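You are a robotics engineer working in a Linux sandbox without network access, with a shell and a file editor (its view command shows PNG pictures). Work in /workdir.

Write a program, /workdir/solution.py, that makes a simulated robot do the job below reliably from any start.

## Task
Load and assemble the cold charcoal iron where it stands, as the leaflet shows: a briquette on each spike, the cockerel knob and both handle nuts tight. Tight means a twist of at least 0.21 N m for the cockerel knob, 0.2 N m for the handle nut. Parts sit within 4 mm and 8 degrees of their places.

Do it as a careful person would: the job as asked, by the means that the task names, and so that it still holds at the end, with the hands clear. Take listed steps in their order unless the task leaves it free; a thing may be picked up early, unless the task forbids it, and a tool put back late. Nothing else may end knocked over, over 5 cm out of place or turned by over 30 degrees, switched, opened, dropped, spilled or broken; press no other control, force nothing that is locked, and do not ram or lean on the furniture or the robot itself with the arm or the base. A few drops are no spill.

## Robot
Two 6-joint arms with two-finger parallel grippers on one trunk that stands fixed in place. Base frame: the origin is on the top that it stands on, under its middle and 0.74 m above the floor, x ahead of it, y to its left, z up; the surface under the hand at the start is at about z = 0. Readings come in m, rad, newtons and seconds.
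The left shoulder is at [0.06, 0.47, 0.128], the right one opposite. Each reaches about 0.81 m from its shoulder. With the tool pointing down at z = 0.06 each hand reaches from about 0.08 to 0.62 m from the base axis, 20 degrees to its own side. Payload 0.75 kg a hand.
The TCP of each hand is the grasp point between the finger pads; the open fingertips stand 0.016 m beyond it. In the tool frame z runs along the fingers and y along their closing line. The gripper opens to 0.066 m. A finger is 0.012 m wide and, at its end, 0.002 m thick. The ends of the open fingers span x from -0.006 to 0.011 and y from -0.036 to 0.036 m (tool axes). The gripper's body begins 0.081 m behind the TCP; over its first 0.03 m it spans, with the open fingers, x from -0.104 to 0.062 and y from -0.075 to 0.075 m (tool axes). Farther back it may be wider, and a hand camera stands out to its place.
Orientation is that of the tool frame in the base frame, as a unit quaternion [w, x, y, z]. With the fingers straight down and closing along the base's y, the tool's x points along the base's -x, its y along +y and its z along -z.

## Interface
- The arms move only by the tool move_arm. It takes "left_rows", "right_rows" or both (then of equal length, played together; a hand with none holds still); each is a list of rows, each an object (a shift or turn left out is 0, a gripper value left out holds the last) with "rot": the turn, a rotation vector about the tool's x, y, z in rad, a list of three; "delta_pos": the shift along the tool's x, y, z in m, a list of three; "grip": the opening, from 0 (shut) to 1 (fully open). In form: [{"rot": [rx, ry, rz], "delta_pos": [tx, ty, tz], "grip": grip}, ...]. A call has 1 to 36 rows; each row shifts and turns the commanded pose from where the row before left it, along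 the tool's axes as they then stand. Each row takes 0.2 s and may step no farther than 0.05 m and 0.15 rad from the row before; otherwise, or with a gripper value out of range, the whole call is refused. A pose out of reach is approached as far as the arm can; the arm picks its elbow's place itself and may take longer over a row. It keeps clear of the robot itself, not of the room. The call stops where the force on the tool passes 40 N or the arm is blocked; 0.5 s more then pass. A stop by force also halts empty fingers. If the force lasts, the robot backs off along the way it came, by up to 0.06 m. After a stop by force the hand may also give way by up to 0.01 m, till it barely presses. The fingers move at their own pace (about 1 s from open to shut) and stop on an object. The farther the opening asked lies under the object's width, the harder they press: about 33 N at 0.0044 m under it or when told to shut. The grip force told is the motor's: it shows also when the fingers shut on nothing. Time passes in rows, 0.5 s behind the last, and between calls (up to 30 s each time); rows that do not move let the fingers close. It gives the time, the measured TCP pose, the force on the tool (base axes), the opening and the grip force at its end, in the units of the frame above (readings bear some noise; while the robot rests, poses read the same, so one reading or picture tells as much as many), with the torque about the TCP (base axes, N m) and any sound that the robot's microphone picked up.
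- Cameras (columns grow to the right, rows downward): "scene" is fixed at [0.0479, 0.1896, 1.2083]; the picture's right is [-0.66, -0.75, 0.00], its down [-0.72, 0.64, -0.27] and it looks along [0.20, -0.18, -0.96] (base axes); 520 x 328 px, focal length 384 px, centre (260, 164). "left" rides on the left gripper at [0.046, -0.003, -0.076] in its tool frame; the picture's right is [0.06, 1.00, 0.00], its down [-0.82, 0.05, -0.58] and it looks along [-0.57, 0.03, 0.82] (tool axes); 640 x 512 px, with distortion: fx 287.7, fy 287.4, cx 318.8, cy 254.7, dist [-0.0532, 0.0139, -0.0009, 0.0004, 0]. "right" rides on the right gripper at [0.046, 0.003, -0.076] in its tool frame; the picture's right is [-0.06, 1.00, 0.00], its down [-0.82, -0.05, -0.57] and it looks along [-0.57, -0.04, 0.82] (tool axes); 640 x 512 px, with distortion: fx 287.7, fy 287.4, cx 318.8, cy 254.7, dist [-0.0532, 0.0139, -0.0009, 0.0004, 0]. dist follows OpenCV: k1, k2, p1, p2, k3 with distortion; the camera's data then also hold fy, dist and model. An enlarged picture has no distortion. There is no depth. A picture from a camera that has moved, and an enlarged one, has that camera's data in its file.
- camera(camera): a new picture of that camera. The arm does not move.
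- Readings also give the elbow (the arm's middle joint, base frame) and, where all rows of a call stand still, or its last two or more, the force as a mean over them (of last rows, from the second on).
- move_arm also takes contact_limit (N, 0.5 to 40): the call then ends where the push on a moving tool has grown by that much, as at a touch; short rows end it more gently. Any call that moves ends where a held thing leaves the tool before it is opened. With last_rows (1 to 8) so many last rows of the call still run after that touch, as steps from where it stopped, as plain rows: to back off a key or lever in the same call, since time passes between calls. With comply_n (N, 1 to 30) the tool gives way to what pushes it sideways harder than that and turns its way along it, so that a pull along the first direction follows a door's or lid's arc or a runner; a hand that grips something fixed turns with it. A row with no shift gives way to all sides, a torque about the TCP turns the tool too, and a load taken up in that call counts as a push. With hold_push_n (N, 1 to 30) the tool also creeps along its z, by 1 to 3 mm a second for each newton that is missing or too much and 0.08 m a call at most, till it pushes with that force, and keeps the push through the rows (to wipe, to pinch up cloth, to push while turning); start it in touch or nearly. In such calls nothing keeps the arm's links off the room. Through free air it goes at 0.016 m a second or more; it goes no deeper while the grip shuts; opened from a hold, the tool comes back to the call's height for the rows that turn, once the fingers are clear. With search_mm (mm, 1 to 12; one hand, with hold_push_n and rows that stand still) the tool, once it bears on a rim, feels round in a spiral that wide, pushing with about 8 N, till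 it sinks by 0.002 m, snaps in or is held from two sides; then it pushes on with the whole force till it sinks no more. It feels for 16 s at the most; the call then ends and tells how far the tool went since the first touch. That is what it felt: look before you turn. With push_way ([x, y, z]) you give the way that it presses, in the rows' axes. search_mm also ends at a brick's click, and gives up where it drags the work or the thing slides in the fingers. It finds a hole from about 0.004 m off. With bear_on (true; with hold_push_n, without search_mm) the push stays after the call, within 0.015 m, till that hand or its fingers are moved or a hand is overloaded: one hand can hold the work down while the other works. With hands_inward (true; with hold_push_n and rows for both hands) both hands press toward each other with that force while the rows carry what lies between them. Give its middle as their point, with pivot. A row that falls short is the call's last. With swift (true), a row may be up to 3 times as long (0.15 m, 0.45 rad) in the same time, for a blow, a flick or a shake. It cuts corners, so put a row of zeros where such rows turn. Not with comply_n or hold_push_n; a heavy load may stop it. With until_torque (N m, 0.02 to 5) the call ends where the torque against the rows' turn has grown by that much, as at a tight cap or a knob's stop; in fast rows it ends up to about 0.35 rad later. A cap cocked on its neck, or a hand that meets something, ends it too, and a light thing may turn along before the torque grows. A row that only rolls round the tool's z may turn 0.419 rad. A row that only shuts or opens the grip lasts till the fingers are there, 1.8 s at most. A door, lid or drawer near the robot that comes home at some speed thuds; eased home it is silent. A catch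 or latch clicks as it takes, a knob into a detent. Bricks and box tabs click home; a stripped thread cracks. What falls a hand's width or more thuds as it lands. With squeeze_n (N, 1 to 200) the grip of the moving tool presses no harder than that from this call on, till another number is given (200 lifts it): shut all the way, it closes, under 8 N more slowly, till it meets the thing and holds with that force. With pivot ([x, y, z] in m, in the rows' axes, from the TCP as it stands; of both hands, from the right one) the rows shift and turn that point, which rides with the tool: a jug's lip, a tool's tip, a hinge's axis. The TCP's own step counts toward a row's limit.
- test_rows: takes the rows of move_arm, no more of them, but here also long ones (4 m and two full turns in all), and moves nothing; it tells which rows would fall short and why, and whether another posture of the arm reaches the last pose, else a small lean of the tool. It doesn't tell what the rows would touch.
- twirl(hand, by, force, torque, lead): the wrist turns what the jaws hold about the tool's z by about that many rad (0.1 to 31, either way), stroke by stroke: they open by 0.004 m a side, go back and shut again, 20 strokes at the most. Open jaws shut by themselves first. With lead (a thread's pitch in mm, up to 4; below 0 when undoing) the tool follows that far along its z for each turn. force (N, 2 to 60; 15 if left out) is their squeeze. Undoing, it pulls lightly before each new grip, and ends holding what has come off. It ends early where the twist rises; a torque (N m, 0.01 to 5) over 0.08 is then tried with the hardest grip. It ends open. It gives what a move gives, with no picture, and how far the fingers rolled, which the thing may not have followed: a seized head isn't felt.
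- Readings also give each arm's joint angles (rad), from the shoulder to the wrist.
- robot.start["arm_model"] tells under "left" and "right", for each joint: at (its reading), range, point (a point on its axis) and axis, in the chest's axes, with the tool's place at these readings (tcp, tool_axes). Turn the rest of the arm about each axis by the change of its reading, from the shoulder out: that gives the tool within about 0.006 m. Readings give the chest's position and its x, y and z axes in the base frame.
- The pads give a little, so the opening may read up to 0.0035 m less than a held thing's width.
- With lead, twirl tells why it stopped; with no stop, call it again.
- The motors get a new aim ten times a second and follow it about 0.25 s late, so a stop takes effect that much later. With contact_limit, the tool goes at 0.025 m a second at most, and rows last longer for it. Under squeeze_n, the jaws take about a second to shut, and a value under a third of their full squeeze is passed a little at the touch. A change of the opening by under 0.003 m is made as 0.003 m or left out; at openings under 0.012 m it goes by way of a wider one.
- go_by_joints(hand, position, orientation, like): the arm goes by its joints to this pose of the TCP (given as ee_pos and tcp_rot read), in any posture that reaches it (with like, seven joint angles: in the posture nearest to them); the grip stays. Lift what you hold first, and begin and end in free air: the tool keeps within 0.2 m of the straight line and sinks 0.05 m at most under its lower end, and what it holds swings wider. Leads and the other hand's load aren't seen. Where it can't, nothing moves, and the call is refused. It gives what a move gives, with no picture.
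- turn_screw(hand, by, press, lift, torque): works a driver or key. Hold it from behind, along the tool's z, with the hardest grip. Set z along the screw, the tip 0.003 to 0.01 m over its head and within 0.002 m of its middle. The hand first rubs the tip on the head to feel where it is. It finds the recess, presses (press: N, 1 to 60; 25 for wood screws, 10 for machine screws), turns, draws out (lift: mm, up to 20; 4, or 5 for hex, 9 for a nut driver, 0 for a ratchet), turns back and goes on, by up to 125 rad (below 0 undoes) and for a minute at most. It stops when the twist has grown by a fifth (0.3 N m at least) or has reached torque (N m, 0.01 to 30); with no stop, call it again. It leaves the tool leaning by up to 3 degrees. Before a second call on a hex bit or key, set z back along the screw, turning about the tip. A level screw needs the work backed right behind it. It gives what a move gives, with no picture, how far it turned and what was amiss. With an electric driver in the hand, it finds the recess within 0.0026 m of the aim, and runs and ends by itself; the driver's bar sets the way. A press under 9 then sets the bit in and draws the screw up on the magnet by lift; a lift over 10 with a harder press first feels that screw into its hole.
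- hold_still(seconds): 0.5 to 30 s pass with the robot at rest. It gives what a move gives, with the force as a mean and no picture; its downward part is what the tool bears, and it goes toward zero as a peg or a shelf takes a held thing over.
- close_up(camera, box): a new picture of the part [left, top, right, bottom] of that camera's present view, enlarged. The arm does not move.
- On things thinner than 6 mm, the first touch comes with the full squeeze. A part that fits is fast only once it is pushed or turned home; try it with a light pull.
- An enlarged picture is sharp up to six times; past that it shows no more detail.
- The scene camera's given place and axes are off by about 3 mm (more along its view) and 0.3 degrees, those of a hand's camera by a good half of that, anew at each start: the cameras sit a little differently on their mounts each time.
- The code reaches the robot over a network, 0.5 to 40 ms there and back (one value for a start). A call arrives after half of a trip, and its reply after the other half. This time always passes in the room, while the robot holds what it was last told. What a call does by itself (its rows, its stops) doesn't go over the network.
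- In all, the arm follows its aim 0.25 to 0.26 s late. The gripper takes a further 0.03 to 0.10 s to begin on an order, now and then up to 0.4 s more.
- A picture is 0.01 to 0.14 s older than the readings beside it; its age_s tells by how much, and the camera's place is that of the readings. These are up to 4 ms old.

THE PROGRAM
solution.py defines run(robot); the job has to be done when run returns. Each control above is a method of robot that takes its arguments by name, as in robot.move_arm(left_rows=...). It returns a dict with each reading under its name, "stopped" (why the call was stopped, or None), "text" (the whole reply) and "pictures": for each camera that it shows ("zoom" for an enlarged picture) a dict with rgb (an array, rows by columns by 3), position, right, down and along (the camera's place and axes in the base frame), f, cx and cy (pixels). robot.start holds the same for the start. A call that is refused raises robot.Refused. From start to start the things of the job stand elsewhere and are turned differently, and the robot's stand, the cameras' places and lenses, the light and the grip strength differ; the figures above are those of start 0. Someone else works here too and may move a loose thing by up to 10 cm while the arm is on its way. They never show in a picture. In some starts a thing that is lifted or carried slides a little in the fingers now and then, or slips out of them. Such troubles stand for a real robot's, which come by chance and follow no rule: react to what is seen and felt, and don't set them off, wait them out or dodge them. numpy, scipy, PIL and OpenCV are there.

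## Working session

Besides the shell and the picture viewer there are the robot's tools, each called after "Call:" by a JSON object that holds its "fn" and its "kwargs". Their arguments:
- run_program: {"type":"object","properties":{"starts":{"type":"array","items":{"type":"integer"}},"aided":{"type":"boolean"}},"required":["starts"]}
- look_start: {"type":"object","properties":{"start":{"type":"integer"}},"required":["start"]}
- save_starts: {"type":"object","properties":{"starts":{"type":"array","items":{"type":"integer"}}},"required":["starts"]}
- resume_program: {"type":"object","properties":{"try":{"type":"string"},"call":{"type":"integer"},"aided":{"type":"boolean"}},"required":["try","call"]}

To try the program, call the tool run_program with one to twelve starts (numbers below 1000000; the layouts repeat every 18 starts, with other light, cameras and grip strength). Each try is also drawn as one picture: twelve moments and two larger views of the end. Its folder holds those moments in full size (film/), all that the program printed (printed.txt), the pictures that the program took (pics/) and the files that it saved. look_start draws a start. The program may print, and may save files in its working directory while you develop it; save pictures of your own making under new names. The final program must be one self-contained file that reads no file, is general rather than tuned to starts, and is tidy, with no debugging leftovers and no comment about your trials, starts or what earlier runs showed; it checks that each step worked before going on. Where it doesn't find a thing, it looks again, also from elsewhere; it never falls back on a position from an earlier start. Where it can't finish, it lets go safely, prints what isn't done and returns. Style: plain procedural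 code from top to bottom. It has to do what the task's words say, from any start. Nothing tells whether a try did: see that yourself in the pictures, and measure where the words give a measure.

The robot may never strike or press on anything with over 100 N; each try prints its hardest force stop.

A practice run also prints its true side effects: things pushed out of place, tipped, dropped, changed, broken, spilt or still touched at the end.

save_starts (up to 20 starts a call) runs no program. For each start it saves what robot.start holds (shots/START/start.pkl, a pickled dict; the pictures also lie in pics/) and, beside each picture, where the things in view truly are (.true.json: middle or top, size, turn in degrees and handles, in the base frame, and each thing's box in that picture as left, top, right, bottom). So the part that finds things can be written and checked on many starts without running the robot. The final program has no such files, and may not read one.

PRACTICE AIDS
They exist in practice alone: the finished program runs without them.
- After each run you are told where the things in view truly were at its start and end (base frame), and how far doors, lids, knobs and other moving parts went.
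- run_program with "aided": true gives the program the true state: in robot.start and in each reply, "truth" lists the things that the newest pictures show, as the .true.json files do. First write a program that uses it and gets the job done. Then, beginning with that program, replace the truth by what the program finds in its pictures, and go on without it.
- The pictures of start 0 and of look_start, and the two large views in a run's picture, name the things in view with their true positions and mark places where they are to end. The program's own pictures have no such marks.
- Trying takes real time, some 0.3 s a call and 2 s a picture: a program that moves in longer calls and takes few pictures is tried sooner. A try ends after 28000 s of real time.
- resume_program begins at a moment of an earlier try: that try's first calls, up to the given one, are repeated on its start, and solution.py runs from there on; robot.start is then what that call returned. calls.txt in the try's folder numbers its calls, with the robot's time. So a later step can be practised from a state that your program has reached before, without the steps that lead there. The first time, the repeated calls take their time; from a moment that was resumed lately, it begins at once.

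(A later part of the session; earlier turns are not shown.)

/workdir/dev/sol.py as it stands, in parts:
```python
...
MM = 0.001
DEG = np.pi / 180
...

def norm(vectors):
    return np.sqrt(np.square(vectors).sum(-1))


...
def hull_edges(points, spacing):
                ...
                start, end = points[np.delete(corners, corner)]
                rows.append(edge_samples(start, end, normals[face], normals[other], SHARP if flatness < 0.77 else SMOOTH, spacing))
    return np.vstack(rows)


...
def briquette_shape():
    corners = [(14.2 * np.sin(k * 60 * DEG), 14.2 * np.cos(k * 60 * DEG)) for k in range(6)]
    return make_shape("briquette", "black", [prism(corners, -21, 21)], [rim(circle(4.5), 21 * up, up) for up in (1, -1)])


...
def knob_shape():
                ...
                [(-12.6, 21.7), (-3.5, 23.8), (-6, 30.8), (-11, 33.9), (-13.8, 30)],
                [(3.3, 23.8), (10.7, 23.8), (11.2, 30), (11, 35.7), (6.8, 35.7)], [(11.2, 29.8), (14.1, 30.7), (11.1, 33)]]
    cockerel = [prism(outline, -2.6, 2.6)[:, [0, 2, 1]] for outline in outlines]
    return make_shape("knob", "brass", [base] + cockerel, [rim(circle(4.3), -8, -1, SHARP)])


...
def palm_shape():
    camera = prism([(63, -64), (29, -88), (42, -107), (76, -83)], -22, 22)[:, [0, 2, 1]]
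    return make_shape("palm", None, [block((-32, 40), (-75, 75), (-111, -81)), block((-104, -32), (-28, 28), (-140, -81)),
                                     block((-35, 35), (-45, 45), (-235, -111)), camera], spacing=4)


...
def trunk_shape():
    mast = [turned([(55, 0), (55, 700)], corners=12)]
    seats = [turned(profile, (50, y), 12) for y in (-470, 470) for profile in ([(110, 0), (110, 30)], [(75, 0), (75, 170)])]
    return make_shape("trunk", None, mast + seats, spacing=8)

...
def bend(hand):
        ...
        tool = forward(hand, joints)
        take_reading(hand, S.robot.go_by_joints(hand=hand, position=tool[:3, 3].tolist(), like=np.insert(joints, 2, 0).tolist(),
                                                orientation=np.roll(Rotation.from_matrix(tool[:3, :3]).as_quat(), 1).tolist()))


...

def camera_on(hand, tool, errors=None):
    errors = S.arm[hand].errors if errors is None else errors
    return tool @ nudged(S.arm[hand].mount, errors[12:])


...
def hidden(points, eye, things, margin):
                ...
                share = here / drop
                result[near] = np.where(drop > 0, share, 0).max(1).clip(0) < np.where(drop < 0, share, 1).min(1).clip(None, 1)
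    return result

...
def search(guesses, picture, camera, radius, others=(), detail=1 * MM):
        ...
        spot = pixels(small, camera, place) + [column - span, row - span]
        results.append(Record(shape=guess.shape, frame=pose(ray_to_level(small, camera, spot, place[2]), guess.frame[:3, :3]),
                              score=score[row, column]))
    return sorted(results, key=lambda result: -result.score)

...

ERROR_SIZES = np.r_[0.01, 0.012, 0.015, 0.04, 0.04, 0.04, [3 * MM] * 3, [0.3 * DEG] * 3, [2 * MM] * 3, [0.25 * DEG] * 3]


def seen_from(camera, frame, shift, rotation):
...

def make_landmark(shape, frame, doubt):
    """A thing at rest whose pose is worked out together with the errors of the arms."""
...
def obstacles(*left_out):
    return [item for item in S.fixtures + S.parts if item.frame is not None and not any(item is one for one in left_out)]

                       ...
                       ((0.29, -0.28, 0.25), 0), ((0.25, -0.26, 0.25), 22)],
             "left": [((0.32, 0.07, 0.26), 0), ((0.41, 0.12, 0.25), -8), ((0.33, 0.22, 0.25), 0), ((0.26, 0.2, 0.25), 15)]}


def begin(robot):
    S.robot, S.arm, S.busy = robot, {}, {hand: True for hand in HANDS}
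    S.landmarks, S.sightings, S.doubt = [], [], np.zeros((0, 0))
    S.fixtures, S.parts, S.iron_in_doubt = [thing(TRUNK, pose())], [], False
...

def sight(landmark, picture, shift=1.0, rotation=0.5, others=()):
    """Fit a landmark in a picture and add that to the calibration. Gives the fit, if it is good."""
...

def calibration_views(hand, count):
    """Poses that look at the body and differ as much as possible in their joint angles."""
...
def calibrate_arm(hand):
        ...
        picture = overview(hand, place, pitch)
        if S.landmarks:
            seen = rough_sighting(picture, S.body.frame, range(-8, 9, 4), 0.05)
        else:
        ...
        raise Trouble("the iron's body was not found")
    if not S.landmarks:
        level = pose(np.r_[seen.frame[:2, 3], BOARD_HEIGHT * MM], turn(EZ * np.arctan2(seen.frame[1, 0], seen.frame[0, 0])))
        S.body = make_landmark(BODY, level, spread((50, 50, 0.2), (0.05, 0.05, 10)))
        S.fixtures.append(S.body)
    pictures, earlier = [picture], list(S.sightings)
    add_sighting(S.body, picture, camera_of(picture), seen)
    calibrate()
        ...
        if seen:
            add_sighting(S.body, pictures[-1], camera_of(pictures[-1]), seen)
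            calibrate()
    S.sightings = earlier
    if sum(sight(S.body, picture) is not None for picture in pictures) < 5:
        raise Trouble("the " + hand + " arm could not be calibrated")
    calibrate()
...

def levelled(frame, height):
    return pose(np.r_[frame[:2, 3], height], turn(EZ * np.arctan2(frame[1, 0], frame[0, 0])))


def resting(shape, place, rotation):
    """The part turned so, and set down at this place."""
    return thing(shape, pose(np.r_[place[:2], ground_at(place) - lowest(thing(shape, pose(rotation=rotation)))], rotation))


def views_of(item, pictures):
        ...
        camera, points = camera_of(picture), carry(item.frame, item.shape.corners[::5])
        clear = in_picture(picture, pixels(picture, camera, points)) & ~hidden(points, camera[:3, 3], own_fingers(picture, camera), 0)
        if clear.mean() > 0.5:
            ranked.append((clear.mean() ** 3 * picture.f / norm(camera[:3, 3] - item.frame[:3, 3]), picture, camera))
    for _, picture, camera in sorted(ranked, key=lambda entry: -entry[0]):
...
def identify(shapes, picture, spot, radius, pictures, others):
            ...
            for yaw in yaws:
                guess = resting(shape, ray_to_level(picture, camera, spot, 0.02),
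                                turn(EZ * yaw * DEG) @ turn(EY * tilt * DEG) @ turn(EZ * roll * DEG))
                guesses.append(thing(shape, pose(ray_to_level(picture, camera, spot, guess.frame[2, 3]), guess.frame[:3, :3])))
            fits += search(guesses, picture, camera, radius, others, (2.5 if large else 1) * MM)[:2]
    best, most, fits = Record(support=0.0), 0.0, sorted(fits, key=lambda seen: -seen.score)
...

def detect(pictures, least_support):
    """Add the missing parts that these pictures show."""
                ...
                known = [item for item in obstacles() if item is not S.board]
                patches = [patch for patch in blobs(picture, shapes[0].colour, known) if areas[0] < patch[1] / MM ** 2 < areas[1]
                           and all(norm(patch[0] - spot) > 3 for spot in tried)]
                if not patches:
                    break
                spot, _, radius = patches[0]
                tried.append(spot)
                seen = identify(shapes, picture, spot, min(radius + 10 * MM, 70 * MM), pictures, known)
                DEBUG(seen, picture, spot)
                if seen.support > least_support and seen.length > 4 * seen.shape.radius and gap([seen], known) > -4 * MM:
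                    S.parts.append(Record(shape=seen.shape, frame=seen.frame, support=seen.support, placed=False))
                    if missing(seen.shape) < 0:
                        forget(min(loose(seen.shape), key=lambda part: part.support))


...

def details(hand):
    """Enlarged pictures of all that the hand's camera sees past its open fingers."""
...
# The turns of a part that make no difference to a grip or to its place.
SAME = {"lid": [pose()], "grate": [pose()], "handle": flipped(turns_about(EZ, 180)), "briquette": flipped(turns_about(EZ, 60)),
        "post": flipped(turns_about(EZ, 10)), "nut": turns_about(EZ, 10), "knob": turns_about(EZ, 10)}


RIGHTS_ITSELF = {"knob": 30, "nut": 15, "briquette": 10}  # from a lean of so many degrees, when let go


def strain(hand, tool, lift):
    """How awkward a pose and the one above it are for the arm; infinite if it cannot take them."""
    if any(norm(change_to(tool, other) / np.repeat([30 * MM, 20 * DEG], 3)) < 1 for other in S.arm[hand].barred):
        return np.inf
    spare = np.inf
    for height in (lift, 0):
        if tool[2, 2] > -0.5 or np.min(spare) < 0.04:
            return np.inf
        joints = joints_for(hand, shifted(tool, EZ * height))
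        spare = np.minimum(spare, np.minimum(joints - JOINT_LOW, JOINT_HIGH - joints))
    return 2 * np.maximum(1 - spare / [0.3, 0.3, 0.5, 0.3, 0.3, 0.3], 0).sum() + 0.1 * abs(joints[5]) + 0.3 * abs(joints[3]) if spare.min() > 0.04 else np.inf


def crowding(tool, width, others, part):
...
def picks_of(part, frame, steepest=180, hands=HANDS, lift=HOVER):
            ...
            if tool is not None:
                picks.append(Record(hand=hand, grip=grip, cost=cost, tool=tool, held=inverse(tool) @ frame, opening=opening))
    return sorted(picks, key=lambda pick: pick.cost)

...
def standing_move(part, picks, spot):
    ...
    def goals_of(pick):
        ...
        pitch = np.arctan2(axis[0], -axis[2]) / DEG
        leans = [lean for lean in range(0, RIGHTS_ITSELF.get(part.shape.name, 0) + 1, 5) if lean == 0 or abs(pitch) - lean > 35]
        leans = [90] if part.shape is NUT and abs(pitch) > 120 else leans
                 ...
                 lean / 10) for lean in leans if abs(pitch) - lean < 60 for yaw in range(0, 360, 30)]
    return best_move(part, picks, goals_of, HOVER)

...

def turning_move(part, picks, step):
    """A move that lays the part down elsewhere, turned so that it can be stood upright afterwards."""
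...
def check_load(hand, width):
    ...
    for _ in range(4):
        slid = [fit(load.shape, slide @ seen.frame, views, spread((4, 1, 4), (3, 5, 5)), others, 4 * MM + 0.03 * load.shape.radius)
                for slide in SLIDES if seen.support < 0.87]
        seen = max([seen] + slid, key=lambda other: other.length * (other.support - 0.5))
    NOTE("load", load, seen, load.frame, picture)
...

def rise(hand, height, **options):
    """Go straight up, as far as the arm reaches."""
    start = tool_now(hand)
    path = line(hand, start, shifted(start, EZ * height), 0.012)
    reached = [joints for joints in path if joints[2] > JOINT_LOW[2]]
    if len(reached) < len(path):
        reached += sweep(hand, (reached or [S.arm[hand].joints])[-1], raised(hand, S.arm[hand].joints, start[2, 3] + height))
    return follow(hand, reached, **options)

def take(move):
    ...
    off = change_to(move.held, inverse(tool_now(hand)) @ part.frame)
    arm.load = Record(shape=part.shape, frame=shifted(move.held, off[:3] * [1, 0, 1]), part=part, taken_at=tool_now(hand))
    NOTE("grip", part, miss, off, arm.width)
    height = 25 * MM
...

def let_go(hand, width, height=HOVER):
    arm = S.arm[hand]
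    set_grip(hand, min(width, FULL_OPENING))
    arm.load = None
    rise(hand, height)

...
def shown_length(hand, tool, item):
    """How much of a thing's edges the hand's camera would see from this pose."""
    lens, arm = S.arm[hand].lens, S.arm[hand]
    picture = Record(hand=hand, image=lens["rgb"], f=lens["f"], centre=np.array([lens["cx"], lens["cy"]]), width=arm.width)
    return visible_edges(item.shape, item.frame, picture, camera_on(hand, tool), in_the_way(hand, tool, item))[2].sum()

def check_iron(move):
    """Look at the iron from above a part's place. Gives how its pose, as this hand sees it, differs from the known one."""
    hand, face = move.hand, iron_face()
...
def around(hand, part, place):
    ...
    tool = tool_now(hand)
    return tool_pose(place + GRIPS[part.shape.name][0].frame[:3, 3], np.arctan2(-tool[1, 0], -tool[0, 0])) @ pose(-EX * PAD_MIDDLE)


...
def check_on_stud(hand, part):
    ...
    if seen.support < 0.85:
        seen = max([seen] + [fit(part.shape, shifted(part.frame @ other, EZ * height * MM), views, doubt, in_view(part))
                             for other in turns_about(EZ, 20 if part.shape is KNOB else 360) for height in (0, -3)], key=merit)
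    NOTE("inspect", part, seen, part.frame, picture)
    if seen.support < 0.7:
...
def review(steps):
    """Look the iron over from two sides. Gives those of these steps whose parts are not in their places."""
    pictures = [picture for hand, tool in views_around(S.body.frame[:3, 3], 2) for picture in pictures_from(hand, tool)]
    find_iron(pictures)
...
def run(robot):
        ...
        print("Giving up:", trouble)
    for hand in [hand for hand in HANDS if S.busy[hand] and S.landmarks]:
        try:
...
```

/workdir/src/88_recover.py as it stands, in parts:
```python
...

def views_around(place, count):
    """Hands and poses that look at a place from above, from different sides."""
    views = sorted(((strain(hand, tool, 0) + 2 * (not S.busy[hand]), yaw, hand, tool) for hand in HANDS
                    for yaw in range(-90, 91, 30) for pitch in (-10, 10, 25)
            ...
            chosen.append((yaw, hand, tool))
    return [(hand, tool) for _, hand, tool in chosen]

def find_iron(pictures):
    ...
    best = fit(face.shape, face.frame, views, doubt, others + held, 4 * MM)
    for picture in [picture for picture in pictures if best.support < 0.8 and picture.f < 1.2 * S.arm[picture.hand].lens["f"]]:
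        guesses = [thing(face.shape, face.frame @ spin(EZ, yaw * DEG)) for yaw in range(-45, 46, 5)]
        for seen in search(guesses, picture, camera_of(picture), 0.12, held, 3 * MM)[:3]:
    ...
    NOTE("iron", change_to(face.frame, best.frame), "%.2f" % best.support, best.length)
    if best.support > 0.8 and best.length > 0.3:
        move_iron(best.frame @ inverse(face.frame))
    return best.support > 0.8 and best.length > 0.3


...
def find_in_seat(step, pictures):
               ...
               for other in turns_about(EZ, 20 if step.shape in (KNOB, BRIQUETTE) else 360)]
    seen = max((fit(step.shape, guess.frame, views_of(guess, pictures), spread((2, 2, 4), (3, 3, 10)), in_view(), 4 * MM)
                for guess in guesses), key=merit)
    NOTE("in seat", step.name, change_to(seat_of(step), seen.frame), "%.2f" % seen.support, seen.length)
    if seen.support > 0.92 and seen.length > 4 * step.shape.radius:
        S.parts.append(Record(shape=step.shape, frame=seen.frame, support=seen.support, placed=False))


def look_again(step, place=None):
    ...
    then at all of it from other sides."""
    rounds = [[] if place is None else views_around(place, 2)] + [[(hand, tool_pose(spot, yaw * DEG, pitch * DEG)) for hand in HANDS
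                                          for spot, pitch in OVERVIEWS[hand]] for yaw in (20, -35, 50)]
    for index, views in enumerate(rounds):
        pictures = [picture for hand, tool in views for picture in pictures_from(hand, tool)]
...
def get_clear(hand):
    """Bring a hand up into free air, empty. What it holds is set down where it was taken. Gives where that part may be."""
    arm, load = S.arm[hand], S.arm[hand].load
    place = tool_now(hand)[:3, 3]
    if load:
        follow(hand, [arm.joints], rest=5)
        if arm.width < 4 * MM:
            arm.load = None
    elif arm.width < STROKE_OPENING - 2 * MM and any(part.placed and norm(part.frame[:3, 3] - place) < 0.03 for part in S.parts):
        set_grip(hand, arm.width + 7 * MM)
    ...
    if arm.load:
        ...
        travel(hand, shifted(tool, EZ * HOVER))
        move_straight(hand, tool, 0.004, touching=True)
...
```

```bash
cd /workdir && mkdir -p bak8 && cp src/*.py bak8/ && cat > dev/tidy1.py <<'EOF'
def sub(f,a,b):
    f='src/'+f+'.py'; s=open(f).read(); assert s.count(a)==1,(f,a,s.count(a)); open(f,'w').write(s.replace(a,b))
# ---- shapes
sub('20_shapes','''                rows.append(edge_samples(start, end, normals[face], normals[other], SHARP if flatness < 0.77 else SMOOTH, spacing))
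''','''                kind = SHARP if flatness < 0.77 else SMOOTH
                rows.append(edge_samples(start, end, normals[face], normals[other], kind, spacing))
''')
sub('20_shapes','''    return make_shape("briquette", "black", [prism(corners, -21, 21)], [rim(circle(4.5), 21 * up, up) for up in (1, -1)])
''','''    holes = [rim(circle(4.5), 21 * up, up) for up in (1, -1)]
    return make_shape("briquette", "black", [prism(corners, -21, 21)], holes)
''')
sub('20_shapes','(6.8, 35.7)], [(11.2, 29.8)','(6.8, 35.7)],\n                [(11.2, 29.8)')
sub('20_shapes','''    return make_shape("palm", None, [block((-32, 40), (-75, 75), (-111, -81)), block((-104, -32), (-28, 28), (-140, -81)),
                                     block((-35, 35), (-45, 45), (-235, -111)), camera], spacing=4)
''','''    blocks = [block((-32, 40), (-75, 75), (-111, -81)), block((-104, -32), (-28, 28), (-140, -81)),
              block((-35, 35), (-45, 45), (-235, -111))]
    return make_shape("palm", None, blocks + [camera], spacing=4)
''')
sub('20_shapes','for y in (-470, 470) for profile','for y in (-470, 470)\n             for profile')
# ---- arm
sub('30_arm','''        take_reading(hand, S.robot.go_by_joints(hand=hand, position=tool[:3, 3].tolist(), like=np.insert(joints, 2, 0).tolist(),
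                                                orientation=np.roll(Rotation.from_matrix(tool[:3, :3]).as_quat(), 1).tolist()))
''','''        orientation = np.roll(Rotation.from_matrix(tool[:3, :3]).as_quat(), 1)
        take_reading(hand, S.robot.go_by_joints(hand=hand, position=tool[:3, 3].tolist(),
                                                orientation=orientation.tolist(), like=np.insert(joints, 2, 0).tolist()))
'''.replace('orientation=orientation.tolist(), like=np.insert(joints, 2, 0).tolist()))','orientation=orientation.tolist(),\n                                                like=np.insert(joints, 2, 0).tolist()))'))
# ---- vision
sub('40_vision','''                result[near] = np.where(drop > 0, share, 0).max(1).clip(0) < np.where(drop < 0, share, 1).min(1).clip(None, 1)
''','''                enters, leaves = np.where(drop > 0, share, 0).max(1), np.where(drop < 0, share, 1).min(1)
                result[near] = np.maximum(enters, 0) < np.minimum(leaves, 1)
''')
sub('42_search','''        results.append(Record(shape=guess.shape, frame=pose(ray_to_level(small, camera, spot, place[2]), guess.frame[:3, :3]),
                              score=score[row, column]))
''','''        frame = pose(ray_to_level(small, camera, spot, place[2]), guess.frame[:3, :3])
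        results.append(Record(shape=guess.shape, frame=frame, score=score[row, column]))
''')
# ---- calibration
s=open('src/45_calib.py').read()
s=s[:s.index('def make_landmark')]+'''def add_sighting(picture, camera, seen):
    """Keep a fit of the iron's body for the calibration."""
    blur = np.linalg.inv(np.eye(6) + seen.weight @ seen_from(camera, seen.frame, 0.15, 0.07))
    weight, pull = blur @ seen.weight, blur @ seen.pull
    S.sightings.append(Record(hand=picture.hand, joints=picture.joints, camera=camera, frame=seen.frame, weight=weight,
                              offset=np.linalg.solve(weight + np.linalg.inv(spread(20, 10)), pull), slopes=None))


def sighting_miss(sighting, errors, frame):
    """How far a sighting is from what these errors of the arm and this pose of the body would show."""
    moved = sighting.camera @ inverse(camera_of(sighting, errors)) @ frame
    return change_to(sighting.frame, moved) - sighting.offset


def calibrate():
    """Fit the errors of both arms and the body's pose to all sightings. Those that surprise count less."""
    for _ in range(2):
        weight = linalg.block_diag(np.diag(np.tile(ERROR_SIZES, 2) ** -2), np.linalg.inv(BODY_DOUBT))
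        pull = -weight @ np.concatenate([S.arm[hand].errors for hand in HANDS] + [change_to(S.body.first, S.body.frame)])
        for sighting in S.sightings:
            errors, frame = S.arm[sighting.hand].errors, S.body.frame
            columns = np.r_[18 * HANDS.index(sighting.hand) + np.arange(18), 36 + np.arange(6)]
            miss = sighting_miss(sighting, errors, frame)
            if norm(miss[:3]) > 1 * MM or sighting.slopes is None:
                sighting.slopes = np.array([sighting_miss(sighting, errors + step[:18], nudged(frame, step[18:])) - miss
                                            for step in 1e-5 * np.eye(24)]).T / 1e-5
            slopes = sighting.slopes
            doubt = spread(10, 5) if S.doubt is None else slopes @ S.doubt[np.ix_(columns, columns)] @ slopes.T
            surprise = miss @ np.linalg.solve(np.eye(6) + sighting.weight @ doubt, sighting.weight) @ miss
            trusted = slopes.T @ sighting.weight / (1 + surprise / 40)
            weight[np.ix_(columns, columns)] += trusted @ slopes
            pull[columns] -= trusted @ miss
        S.doubt = np.linalg.inv(weight)
        change = S.doubt @ pull
        for index, hand in enumerate(HANDS):
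            S.arm[hand].errors = S.arm[hand].errors + change[18 * index:18 * index + 18]
        S.body.frame = nudged(S.body.frame, change[36:])
'''
s=s.replace('''        pull = -weight @ np.concatenate([S.arm[hand].errors for hand in HANDS] + [change_to(S.body.first, S.body.frame)])
''','''        pull = -weight @ np.r_[S.arm["right"].errors, S.arm["left"].errors, change_to(S.body.first, S.body.frame)]
''').replace('''[0.25 * DEG] * 3]
''','''[0.25 * DEG] * 3]
BODY_DOUBT = spread((50, 50, 0.2), (0.05, 0.05, 10))
''')
open('src/45_calib.py','w').write(s)
sub('50_moves','if item.frame is not None and not any(','if not any(')
# ---- survey
sub('60_survey','((0.33, 0.22, 0.25), 0), ((0.26','((0.33, 0.22, 0.25), 0),\n                      ((0.26')
sub('60_survey','S.landmarks, S.sightings, S.doubt = [], [], np.zeros((0, 0))','S.body, S.sightings, S.doubt = None, [], None')
s=open('src/60_survey.py').read()
a,b=s.index('def sight(landmark'),s.index('def calibration_views')
s=s[:a]+s[b:]
open('src/60_survey.py','w').write(s)
sub('60_survey','        if S.landmarks:\n','        if S.body:\n')
sub('60_survey','''    if not S.landmarks:
        level = pose(np.r_[seen.frame[:2, 3], BOARD_HEIGHT * MM], turn(EZ * np.arctan2(seen.frame[1, 0], seen.frame[0, 0])))
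        S.body = make_landmark(BODY, level, spread((50, 50, 0.2), (0.05, 0.05, 10)))
''','''    if not S.body:
        level = levelled(seen.frame, BOARD_HEIGHT * MM)
        S.body = Record(shape=BODY, frame=level, first=level)
''')
sub('60_survey','add_sighting(S.body, picture, camera_of(picture), seen)','add_sighting(picture, camera_of(picture), seen)')
sub('60_survey','add_sighting(S.body, pictures[-1],','add_sighting(pictures[-1],')
sub('60_survey','''    S.sightings = earlier
    if sum(sight(S.body, picture) is not None for picture in pictures) < 5:
''','''    S.sightings = list(earlier)
    for picture in pictures:
        camera = camera_of(picture)
        seen = fit(BODY, S.body.frame, [(picture, camera)], seen_from(camera, S.body.frame, 1.0, 0.5))
        if seen.support > 0.8 and seen.length > 0.08:
            add_sighting(picture, camera, seen)
    if len(S.sightings) < len(earlier) + 5:
''')
sub('90_main','S.busy[hand] and S.landmarks','S.busy[hand] and S.body')
sub('62_find','''def levelled(frame, height):
    return pose(np.r_[frame[:2, 3], height], turn(EZ * np.arctan2(frame[1, 0], frame[0, 0])))


''','')
sub('10_base','''def norm(vectors)''','''def levelled(frame, height):
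    return pose(np.r_[frame[:2, 3], height], turn(EZ * np.arctan2(frame[1, 0], frame[0, 0])))


def norm(vectors)''')
# ---- find
sub('62_find','''    return thing(shape, pose(np.r_[place[:2], ground_at(place) - lowest(thing(shape, pose(rotation=rotation)))], rotation))
''','''    height = ground_at(place) - lowest(thing(shape, pose(rotation=rotation)))
    return thing(shape, pose(np.r_[place[:2], height], rotation))
''')
sub('62_find','''        clear = in_picture(picture, pixels(picture, camera, points)) & ~hidden(points, camera[:3, 3], own_fingers(picture, camera), 0)
''','''        clear = in_picture(picture, pixels(picture, camera, points))
        clear &= ~hidden(points, camera[:3, 3], own_fingers(picture, camera), 0)
''')
sub('62_find','''                guess = resting(shape, ray_to_level(picture, camera, spot, 0.02),
                                turn(EZ * yaw * DEG) @ turn(EY * tilt * DEG) @ turn(EZ * roll * DEG))
                guesses.append(thing(shape, pose(ray_to_level(picture, camera, spot, guess.frame[2, 3]), guess.frame[:3, :3])))
''','''                rotation = turn(EZ * yaw * DEG) @ turn(EY * tilt * DEG) @ turn(EZ * roll * DEG)
                height = resting(shape, ray_to_level(picture, camera, spot, 0.02), rotation).frame[2, 3]
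                guesses.append(thing(shape, pose(ray_to_level(picture, camera, spot, height), rotation)))
''')
sub('62_find','''                patches = [patch for patch in blobs(picture, shapes[0].colour, known) if areas[0] < patch[1] / MM ** 2 < areas[1]
                           and all(norm(patch[0] - spot) > 3 for spot in tried)]
                if not patches:
                    break
                spot, _, radius = patches[0]
''','''                patches = [(spot, radius) for spot, area, radius in blobs(picture, shapes[0].colour, known)
                           if areas[0] < area / MM ** 2 < areas[1] and all(norm(spot - other) > 3 for other in tried)]
                if not patches:
                    break
                spot, radius = patches[0]
''')
sub('62_find','''                if seen.support > least_support and seen.length > 4 * seen.shape.radius and gap([seen], known) > -4 * MM:
                    S.parts.append(Record(shape=seen.shape, frame=seen.frame, support=seen.support, placed=False))
                    if missing(seen.shape) < 0:
                        forget(min(loose(seen.shape), key=lambda part: part.support))
''','''                if is_shown(seen, least_support) and gap([seen], known) > -4 * MM:
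                    add_part(seen)
''')
sub('62_find','''def detect(pictures''','''def is_shown(seen, least_support):
    return seen.support > least_support and seen.length > 4 * seen.shape.radius


def add_part(seen):
    """Note a loose part. If that makes one too many, the least certain one goes."""
    S.parts.append(Record(shape=seen.shape, frame=seen.frame, support=seen.support, placed=False))
    if missing(seen.shape) < 0:
        forget(min(loose(seen.shape), key=lambda part: part.support))


def detect(pictures''')
s=open('src/62_find.py').read()
a=s.index('def details(hand)'); det=s[a:]; s=s[:a].rstrip()+'\n'; open('src/62_find.py','w').write(s)
sub('40_vision','def camera_on(',det.rstrip()+'\n\n\ndef camera_on(')
# ---- plan
sub('70_plan','''flipped(turns_about(EZ, 180)), "briquette": flipped(turns_about(EZ, 60)),
        "post": flipped(turns_about(EZ, 10)), "nut": turns_about(EZ, 10), "knob": turns_about(EZ, 10)}


''','''flipped(turns_about(EZ, 180)),
        "briquette": flipped(turns_about(EZ, 60)), "post": flipped(turns_about(EZ, 10)),
        "nut": turns_about(EZ, 10), "knob": turns_about(EZ, 10)}
''')
sub('70_plan','''    spare = np.inf
    for height in (lift, 0):
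        if tool[2, 2] > -0.5 or np.min(spare) < 0.04:
            return np.inf
        joints = joints_for(hand, shifted(tool, EZ * height))
        spare = np.minimum(spare, np.minimum(joints - JOINT_LOW, JOINT_HIGH - joints))
    return 2 * np.maximum(1 - spare / [0.3, 0.3, 0.5, 0.3, 0.3, 0.3], 0).sum() + 0.1 * abs(joints[5]) + 0.3 * abs(joints[3]) if spare.min() > 0.04 else np.inf
''','''    spare = np.inf
    for height in (lift, 0):
        joints = joints_for(hand, shifted(tool, EZ * height))
        spare = np.minimum(spare, np.minimum(joints - JOINT_LOW, JOINT_HIGH - joints))
        if spare.min() < 0.04:
            return np.inf
    near_ends = np.maximum(1 - spare / [0.3, 0.3, 0.5, 0.3, 0.3, 0.3], 0).sum()
    return 2 * near_ends + 0.1 * abs(joints[5]) + 0.3 * abs(joints[3])
''')
sub('70_plan','''    if any(norm(change_to(tool, other) / np.repeat([30 * MM, 20 * DEG], 3)) < 1 for other in S.arm[hand].barred):
''','''    if tool[2, 2] > -0.5 or is_barred(hand, tool):
''')
sub('70_plan','''def strain(hand''','''def is_barred(hand, tool):
    """Whether the arm has failed to get to a pose much like this one."""
    return any(norm(change_to(tool, other) / np.repeat([30 * MM, 20 * DEG], 3)) < 1 for other in S.arm[hand].barred)


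def strain(hand''')
sub('70_plan','''                picks.append(Record(hand=hand, grip=grip, cost=cost, tool=tool, held=inverse(tool) @ frame, opening=opening))
''','''                held = inverse(tool) @ frame
                picks.append(Record(hand=hand, grip=grip, cost=cost, tool=tool, held=held, opening=opening))
''')
s=open('src/70_plan.py').read()
a,b=s.index('        leans = [lean for'),s.index('    return best_move(part, picks, goals_of, HOVER)')
s=s[:a]+'''        leans = [0] + [lean for lean in range(5, RIGHTS_ITSELF.get(part.shape.name, 0) + 1, 5) if abs(pitch) - lean > 35]
        leans = [90] if part.shape is NUT and abs(pitch) > 120 else leans
        tools = [(tool_pose(spot, yaw * DEG, (pitch - np.sign(pitch) * lean) * DEG), lean)
                 for lean in leans if abs(pitch) - lean < 60 for yaw in range(0, 360, 30)]
        return [(resting(part.shape, spot, (tool @ pick.held)[:3, :3]).frame, lean / 10) for tool, lean in tools]
'''.replace('''        leans = [0] + [lean for lean in range(5, RIGHTS_ITSELF.get(part.shape.name, 0) + 1, 5) if abs(pitch) - lean > 35]
''','''        most = RIGHTS_ITSELF.get(part.shape.name, 0)
        leans = [0] + [lean for lean in range(5, most + 1, 5) if abs(pitch) - lean > 35]
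''')+s[b:]
a=s.index('def turning_move')
s=s[:a]+'''def turning_move(part, picks, to_stand=True):
    """A move that lays the part down elsewhere, if asked turned so that it can be stood upright afterwards."""
    moves = []
    for hand in dict.fromkeys(pick.hand for pick in picks):
        for spot in free_spots(part, hand, hand):
            for yaw in range(0, 360, 30):
                frame = resting(part.shape, spot, turn(EZ * yaw * DEG) @ at_ease(part)).frame
                move = best_move(part, [pick for pick in picks if pick.hand == hand], lambda pick: [(frame, 0)], HOVER)
                onward = move and to_stand and standing_move(part, picks_of(part, frame, 92, [hand]), spot)
                if onward or move and not to_stand:
                    move.cost += onward.cost if onward else 0
                    moves.append(move)
            if len(moves) > 2:
                break
        if moves:
            break
    return min(moves, key=lambda move: move.cost, default=None)


def apart(one, other):
    return norm(one.frame[:2, 3] - other.frame[:2, 3])


def possible_moves(step):
    """The moves for a step, the most direct first: into its place; upright; turned; a neighbour out of the way."""
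    parts = loose(step.shape)
    for part in sorted(parts, key=lambda part: min(apart(part, other) for other in obstacles(part)), reverse=True):
        yield final_move(part, picks_of(part, part.frame, 0 if step.torque else 32, hands_for(step)), step)
    for part in parts:
        yield staging_move(part, picks_of(part, part.frame), step)
    for part in [part for part in parts if not is_upright(part)]:
        yield turning_move(part, picks_of(part, part.frame))
    for part in parts:
        others = [other for other in S.parts if other is not part and not other.placed]
        for other in sorted(others, key=lambda other: apart(part, other))[:2]:
            if apart(part, other) < other.shape.radius + 0.06:
                yield turning_move(other, picks_of(other, other.frame), to_stand=False)


def next_move(step):
    """What to do next for a step. If there is no way, its parts are left to be looked for anew."""
    for move in possible_moves(step):
        if move:
            return move
    for part in loose(step.shape):
        forget(part)
    raise Trouble("no way to take a " + step.shape.name)
'''
open('src/70_plan.py','w').write(s)
# ---- handle
sub('80_handle','''        slid = [fit(load.shape, slide @ seen.frame, views, spread((4, 1, 4), (3, 5, 5)), others, 4 * MM + 0.03 * load.shape.radius)
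                for slide in SLIDES if seen.support < 0.87]
''','''        slid = [fit(load.shape, slide @ seen.frame, views, spread((4, 1, 4), (3, 5, 5)), others,
                    4 * MM + 0.03 * load.shape.radius) for slide in SLIDES if seen.support < 0.87]
''')
sub('80_handle','''def rise(hand, height, **options):
    """Go straight up, as far as the arm reaches."""
    start = tool_now(hand)
''','''def rise(hand, height):
    """Go straight up as far as the arm reaches, and inwards from there."""
    start, now = tool_now(hand), S.arm[hand].joints
''')
sub('80_handle','''(reached or [S.arm[hand].joints])[-1], raised(hand, S.arm[hand].joints, start[2, 3] + height))
    return follow(hand, reached, **options)''','''reached[-1] if reached else now, raised(hand, now, start[2, 3] + height))
    return follow(hand, reached)''')
sub('80_handle','''    arm.load = Record(shape=part.shape, frame=shifted(move.held, off[:3] * [1, 0, 1]), part=part, taken_at=tool_now(hand))
''','''    held = shifted(move.held, off[:3] * [1, 0, 1])
    arm.load = Record(shape=part.shape, frame=held, part=part, taken_at=tool_now(hand))
''')
sub('80_handle','''    lens, arm = S.arm[hand].lens, S.arm[hand]
    picture = Record(hand=hand, image=lens["rgb"], f=lens["f"], centre=np.array([lens["cx"], lens["cy"]]), width=arm.width)
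''','''    picture = make_picture(hand, S.arm[hand].lens)
''')
sub('80_handle','''Gives how its pose, as this hand sees it, differs from the known one."""''','''Gives how far off its known pose this hand sees it."""''')
sub('80_handle','''def let_go(hand, width, height=HOVER):
    arm = S.arm[hand]
    set_grip(hand, min(width, FULL_OPENING))
    arm.load = None
    rise(hand, height)''','''def let_go(hand, width):
    set_grip(hand, width)
    S.arm[hand].load = None
    rise(hand, HOVER)''')
# ---- screw
sub('85_screw','''    return tool_pose(place + GRIPS[part.shape.name][0].frame[:3, 3], np.arctan2(-tool[1, 0], -tool[0, 0])) @ pose(-EX * PAD_MIDDLE)
''','''    yaw = np.arctan2(-tool[1, 0], -tool[0, 0])
    return tool_pose(place + GRIPS[part.shape.name][0].frame[:3, 3], yaw) @ pose(-EX * PAD_MIDDLE)
''')
sub('85_screw','''        seen = max([seen] + [fit(part.shape, shifted(part.frame @ other, EZ * height * MM), views, doubt, in_view(part))
                             for other in turns_about(EZ, 20 if part.shape is KNOB else 360) for height in (0, -3)], key=merit)
''','''        guesses = [shifted(part.frame @ other, EZ * height * MM)
                   for other in turns_about(EZ, 20 if part.shape is KNOB else 360) for height in (0, -3)]
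        seen = max([seen] + [fit(part.shape, guess, views, doubt, in_view(part)) for guess in guesses], key=merit)
''')
# ---- recover
s=open('src/88_recover.py').read()
a,b=s.index('    views = sorted(((strain'),s.index('    return [(hand, tool) for _, hand, tool in chosen]')
s=s[:a]+'''    views = [(yaw, hand, viewpoint(np.r_[place[:2], 0.02], yaw * DEG, pitch * DEG, 0, 0.3))
             for hand in HANDS for yaw in range(-90, 91, 30) for pitch in (-10, 10, 25)]
    costs, chosen = [strain(hand, tool, 0) + 2 * (not S.busy[hand]) for _, hand, tool in views], []
    for cost, (yaw, hand, tool) in sorted(zip(costs, views), key=lambda entry: entry[0]):
        is_new = all(abs(yaw - other[0]) > 45 for other in chosen)
        if cost < np.inf and len(chosen) < 2 and is_new and is_free(hand, tool):
            chosen.append((yaw, hand, tool))
'''+s[b:]
open('src/88_recover.py','w').write(s)
sub('88_recover','''def views_around(place, count):
    """Hands and poses that look at a place from above, from different sides."""''','''def views_around(place):
    """Hands and poses that look at a place from above, from two sides."""''')
sub('90_main','views_around(S.body.frame[:3, 3], 2)','views_around(S.body.frame[:3, 3])')
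sub('88_recover','''    for picture in [picture for picture in pictures if best.support < 0.8 and picture.f < 1.2 * S.arm[picture.hand].lens["f"]]:
''','''    wide = [picture for picture in pictures if picture.f < 1.2 * S.arm[picture.hand].lens["f"]]
    for picture in wide if best.support < 0.8 else ():
''')
sub('88_recover','''    if best.support > 0.8 and best.length > 0.3:
        move_iron(best.frame @ inverse(face.frame))
    return best.support > 0.8 and best.length > 0.3
''','''    is_seen = best.support > 0.8 and best.length > 0.3
    if is_seen:
        move_iron(best.frame @ inverse(face.frame))
    return is_seen
''')
sub('88_recover','''    seen = max((fit(step.shape, guess.frame, views_of(guess, pictures), spread((2, 2, 4), (3, 3, 10)), in_view(), 4 * MM)
                for guess in guesses), key=merit)
''','''    doubt = spread((2, 2, 4), (3, 3, 10))
    seen = max((fit(step.shape, guess.frame, views_of(guess, pictures), doubt, in_view(), 4 * MM) for guess in guesses),
               key=merit)
''')
sub('88_recover','''    if seen.support > 0.92 and seen.length > 4 * step.shape.radius:
        S.parts.append(Record(shape=step.shape, frame=seen.frame, support=seen.support, placed=False))
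''','''    if is_shown(seen, 0.92):
        add_part(seen)
''')
sub('88_recover','''    rounds = [[] if place is None else views_around(place, 2)] + [[(hand, tool_pose(spot, yaw * DEG, pitch * DEG)) for hand in HANDS
                                          for spot, pitch in OVERVIEWS[hand]] for yaw in (20, -35, 50)]
''','''    rounds = [[] if place is None else views_around(place)]
    rounds += [[(hand, tool_pose(spot, yaw * DEG, pitch * DEG)) for hand in HANDS for spot, pitch in OVERVIEWS[hand]]
               for yaw in (20, -35, 50)]
''')
sub('88_recover','''    """Bring a hand up into free air, empty. What it holds is set down where it was taken. Gives where that part may be."""''','''    """Bring a hand up into free air, empty. What it holds is set down where it was taken.
    Gives the place where that part may now be."""''')
sub('88_recover','''    place = tool_now(hand)[:3, 3]
    if load:
''','''    place = tool_now(hand)[:3, 3]
    at_fitted_part = any(part.placed and norm(part.frame[:3, 3] - place) < 0.03 for part in S.parts)
    if load:
''')
sub('88_recover',''' and any(part.placed and norm(part.frame[:3, 3] - place) < 0.03 for part in S.parts):''',''' and at_fitted_part:''')
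sub('88_recover','''        tool = shifted(load.taken_at, EZ * max(ground_at(load.taken_at[:3, 3]) - lowest(thing(load.shape, load.taken_at @ load.frame)), 0))
''','''        sunk = ground_at(load.taken_at[:3, 3]) - lowest(thing(load.shape, load.taken_at @ load.frame))
        tool = shifted(load.taken_at, EZ * max(sunk, 0))
''')
EOF
python dev/tidy1.py && cat > build.sh <<'EOF'
#!/bin/bash
# build.sh [experiment...]: concatenates the sources into solution.py; without an experiment the notes are stripped
cd /workdir
cat src/*.py > dev/sol.py
if [ -n "$1" ]; then cat dev/sol.py dev/xlib.py "$@" > solution.py; else grep -vE '^\s*(NOTE|DEBUG|SAVE)\(' dev/sol.py > solution.py; fi
python -c "import ast;ast.parse(open('/workdir/solution.py').read())" && wc -l solution.py
EOF
./build.sh && grep -n '.\{121,\}' solution.py; grep -nE "NOTE|DEBUG|SAVE" solution.py; python - <<'EOF'
import re
s=open('/workdir/solution.py').read()
print('triple blanks',len(re.findall(r'\n\n\n\n',s)),'trailing ws',len(re.findall(r' \n',s)))
EOF
```

```text
2014 solution.py
triple blanks 1 trailing ws 0
```

```bash
cd /workdir && cat > dev/lint.py <<'EOF'
import ast,builtins,re,collections
src=open('/workdir/solution.py').read(); tree=ast.parse(src)
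top=set()
for n in tree.body:
    if isinstance(n,(ast.FunctionDef,ast.ClassDef)):
        if n.name in top: print('redefined',n.name)
        top.add(n.name)
    elif isinstance(n,(ast.Import,ast.ImportFrom)): top|={(a.asname or a.name) for a in n.names}
    else: top|={x.id for x in ast.walk(n) if isinstance(x,ast.Name) and isinstance(x.ctx,ast.Store) and x.id.isupper()}
loads=collections.Counter(x.id for x in ast.walk(tree) if isinstance(x,ast.Name) and isinstance(x.ctx,ast.Load))
print('unused top:',[t for t in top if not loads[t]])
funcs={n.name:n for n in tree.body if isinstance(n,ast.FunctionDef)}
for f in funcs.values():
    st={x.id for x in ast.walk(f) if isinstance(x,ast.Name) and isinstance(x.ctx,ast.Store)}|{a.arg for a in ast.walk(f) if isinstance(a,ast.arg)}|{x.name for x in ast.walk(f) if isinstance(x,(ast.FunctionDef,ast.ExceptHandler)) and x is not f and x.name}
    ld={x.id for x in ast.walk(f) if isinstance(x,ast.Name) and isinstance(x.ctx,ast.Load)}
    if st-ld-{'_'}: print(f.name,'unused',st-ld-{'_'})
    if ld-st-top-set(dir(builtins)): print(f.name,'UNDEFINED',ld-st-top-set(dir(builtins)))
    if st&top: print(f.name,'shadows',st&top)
used=collections.defaultdict(set)
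for c in ast.walk(tree):
    if isinstance(c,ast.Call) and isinstance(c.func,ast.Name) and c.func.id in funcs:
        f=funcs[c.func.id]; names=[a.arg for a in f.args.args]; star=any(isinstance(a,ast.Starred) for a in c.args); kw=any(k.arg is None for k in c.keywords)
        given=set(names[:len(c.args)])|{k.arg for k in c.keywords}; used[f.name]|=set(names) if star or kw else given
        need=names[:len(names)-len(f.args.defaults)]
        if not star and (set(need)-given or len(c.args)>len(names) and not f.args.vararg or given-set(names)-{None} and not f.args.kwarg): print('BAD CALL',f.name,c.lineno)
for f in funcs.values():
    d=[a.arg for a in f.args.args][len(f.args.args)-len(f.args.defaults):]
    if set(d)-used[f.name]: print(f.name,'default never given',set(d)-used[f.name])
attrs=collections.Counter(x.attr for x in ast.walk(tree) if isinstance(x,ast.Attribute) and isinstance(x.ctx,ast.Load))
print('unread fields',{k.arg for c in ast.walk(tree) if isinstance(c,ast.Call) and getattr(c.func,'id','')=='Record' for k in c.keywords if k.arg and not attrs[k.arg]})
for m in re.finditer(r'\n\n\n\n',src): print('blank at',src[:m.start()].count('\n'))
EOF
python dev/lint.py
```

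```text
unused top: ['ndimage', 'run']
convex shadows {'ways'}
backward shadows {'bend'}
sweep unused {'hand'}
settle shadows {'rise'}
measure_edges shadows {'rise', 'bend'}
search unused {'kinds'}
calibration_views shadows {'apart'}
in_picture default never given {'border'}
is_free default never given {'width'}
unread fields set()
blank at 88
```

```bash
cd /workdir && ls && cat build.sh && wc -l src/*.py && python dev/lint.py
```

```text
bak7
bak8
build.sh
dev
pics
runs
shots
solution.py
src
start0
tmp
#!/bin/bash
# build.sh [experiment...]: concatenates the sources into solution.py; without an experiment the notes are stripped
cd /workdir
cat src/*.py > dev/sol.py
if [ -n "$1" ]; then cat dev/sol.py dev/xlib.py "$@" > solution.py; else grep -vE '^\s*(NOTE|DEBUG|SAVE)\(' dev/sol.py > solution.py; fi
python -c "import ast;ast.parse(open('/workdir/solution.py').read())" && wc -l solution.py
   91 src/10_base.py
  227 src/20_shapes.py
  185 src/30_arm.py
  153 src/40_vision.py
   89 src/42_search.py
   52 src/45_calib.py
   90 src/50_moves.py
  103 src/60_survey.py
  176 src/62_find.py
  233 src/70_plan.py
  272 src/80_handle.py
  126 src/85_screw.py
  114 src/88_recover.py
  123 src/90_main.py
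 2034 total
unused top: ['ndimage', 'run']
convex shadows {'ways'}
backward shadows {'bend'}
sweep unused {'hand'}
settle shadows {'rise'}
measure_edges shadows {'bend', 'rise'}
search unused {'kinds'}
calibration_views shadows {'apart'}
in_picture default never given {'border'}
is_free default never given {'width'}
unread fields set()
blank at 88
```

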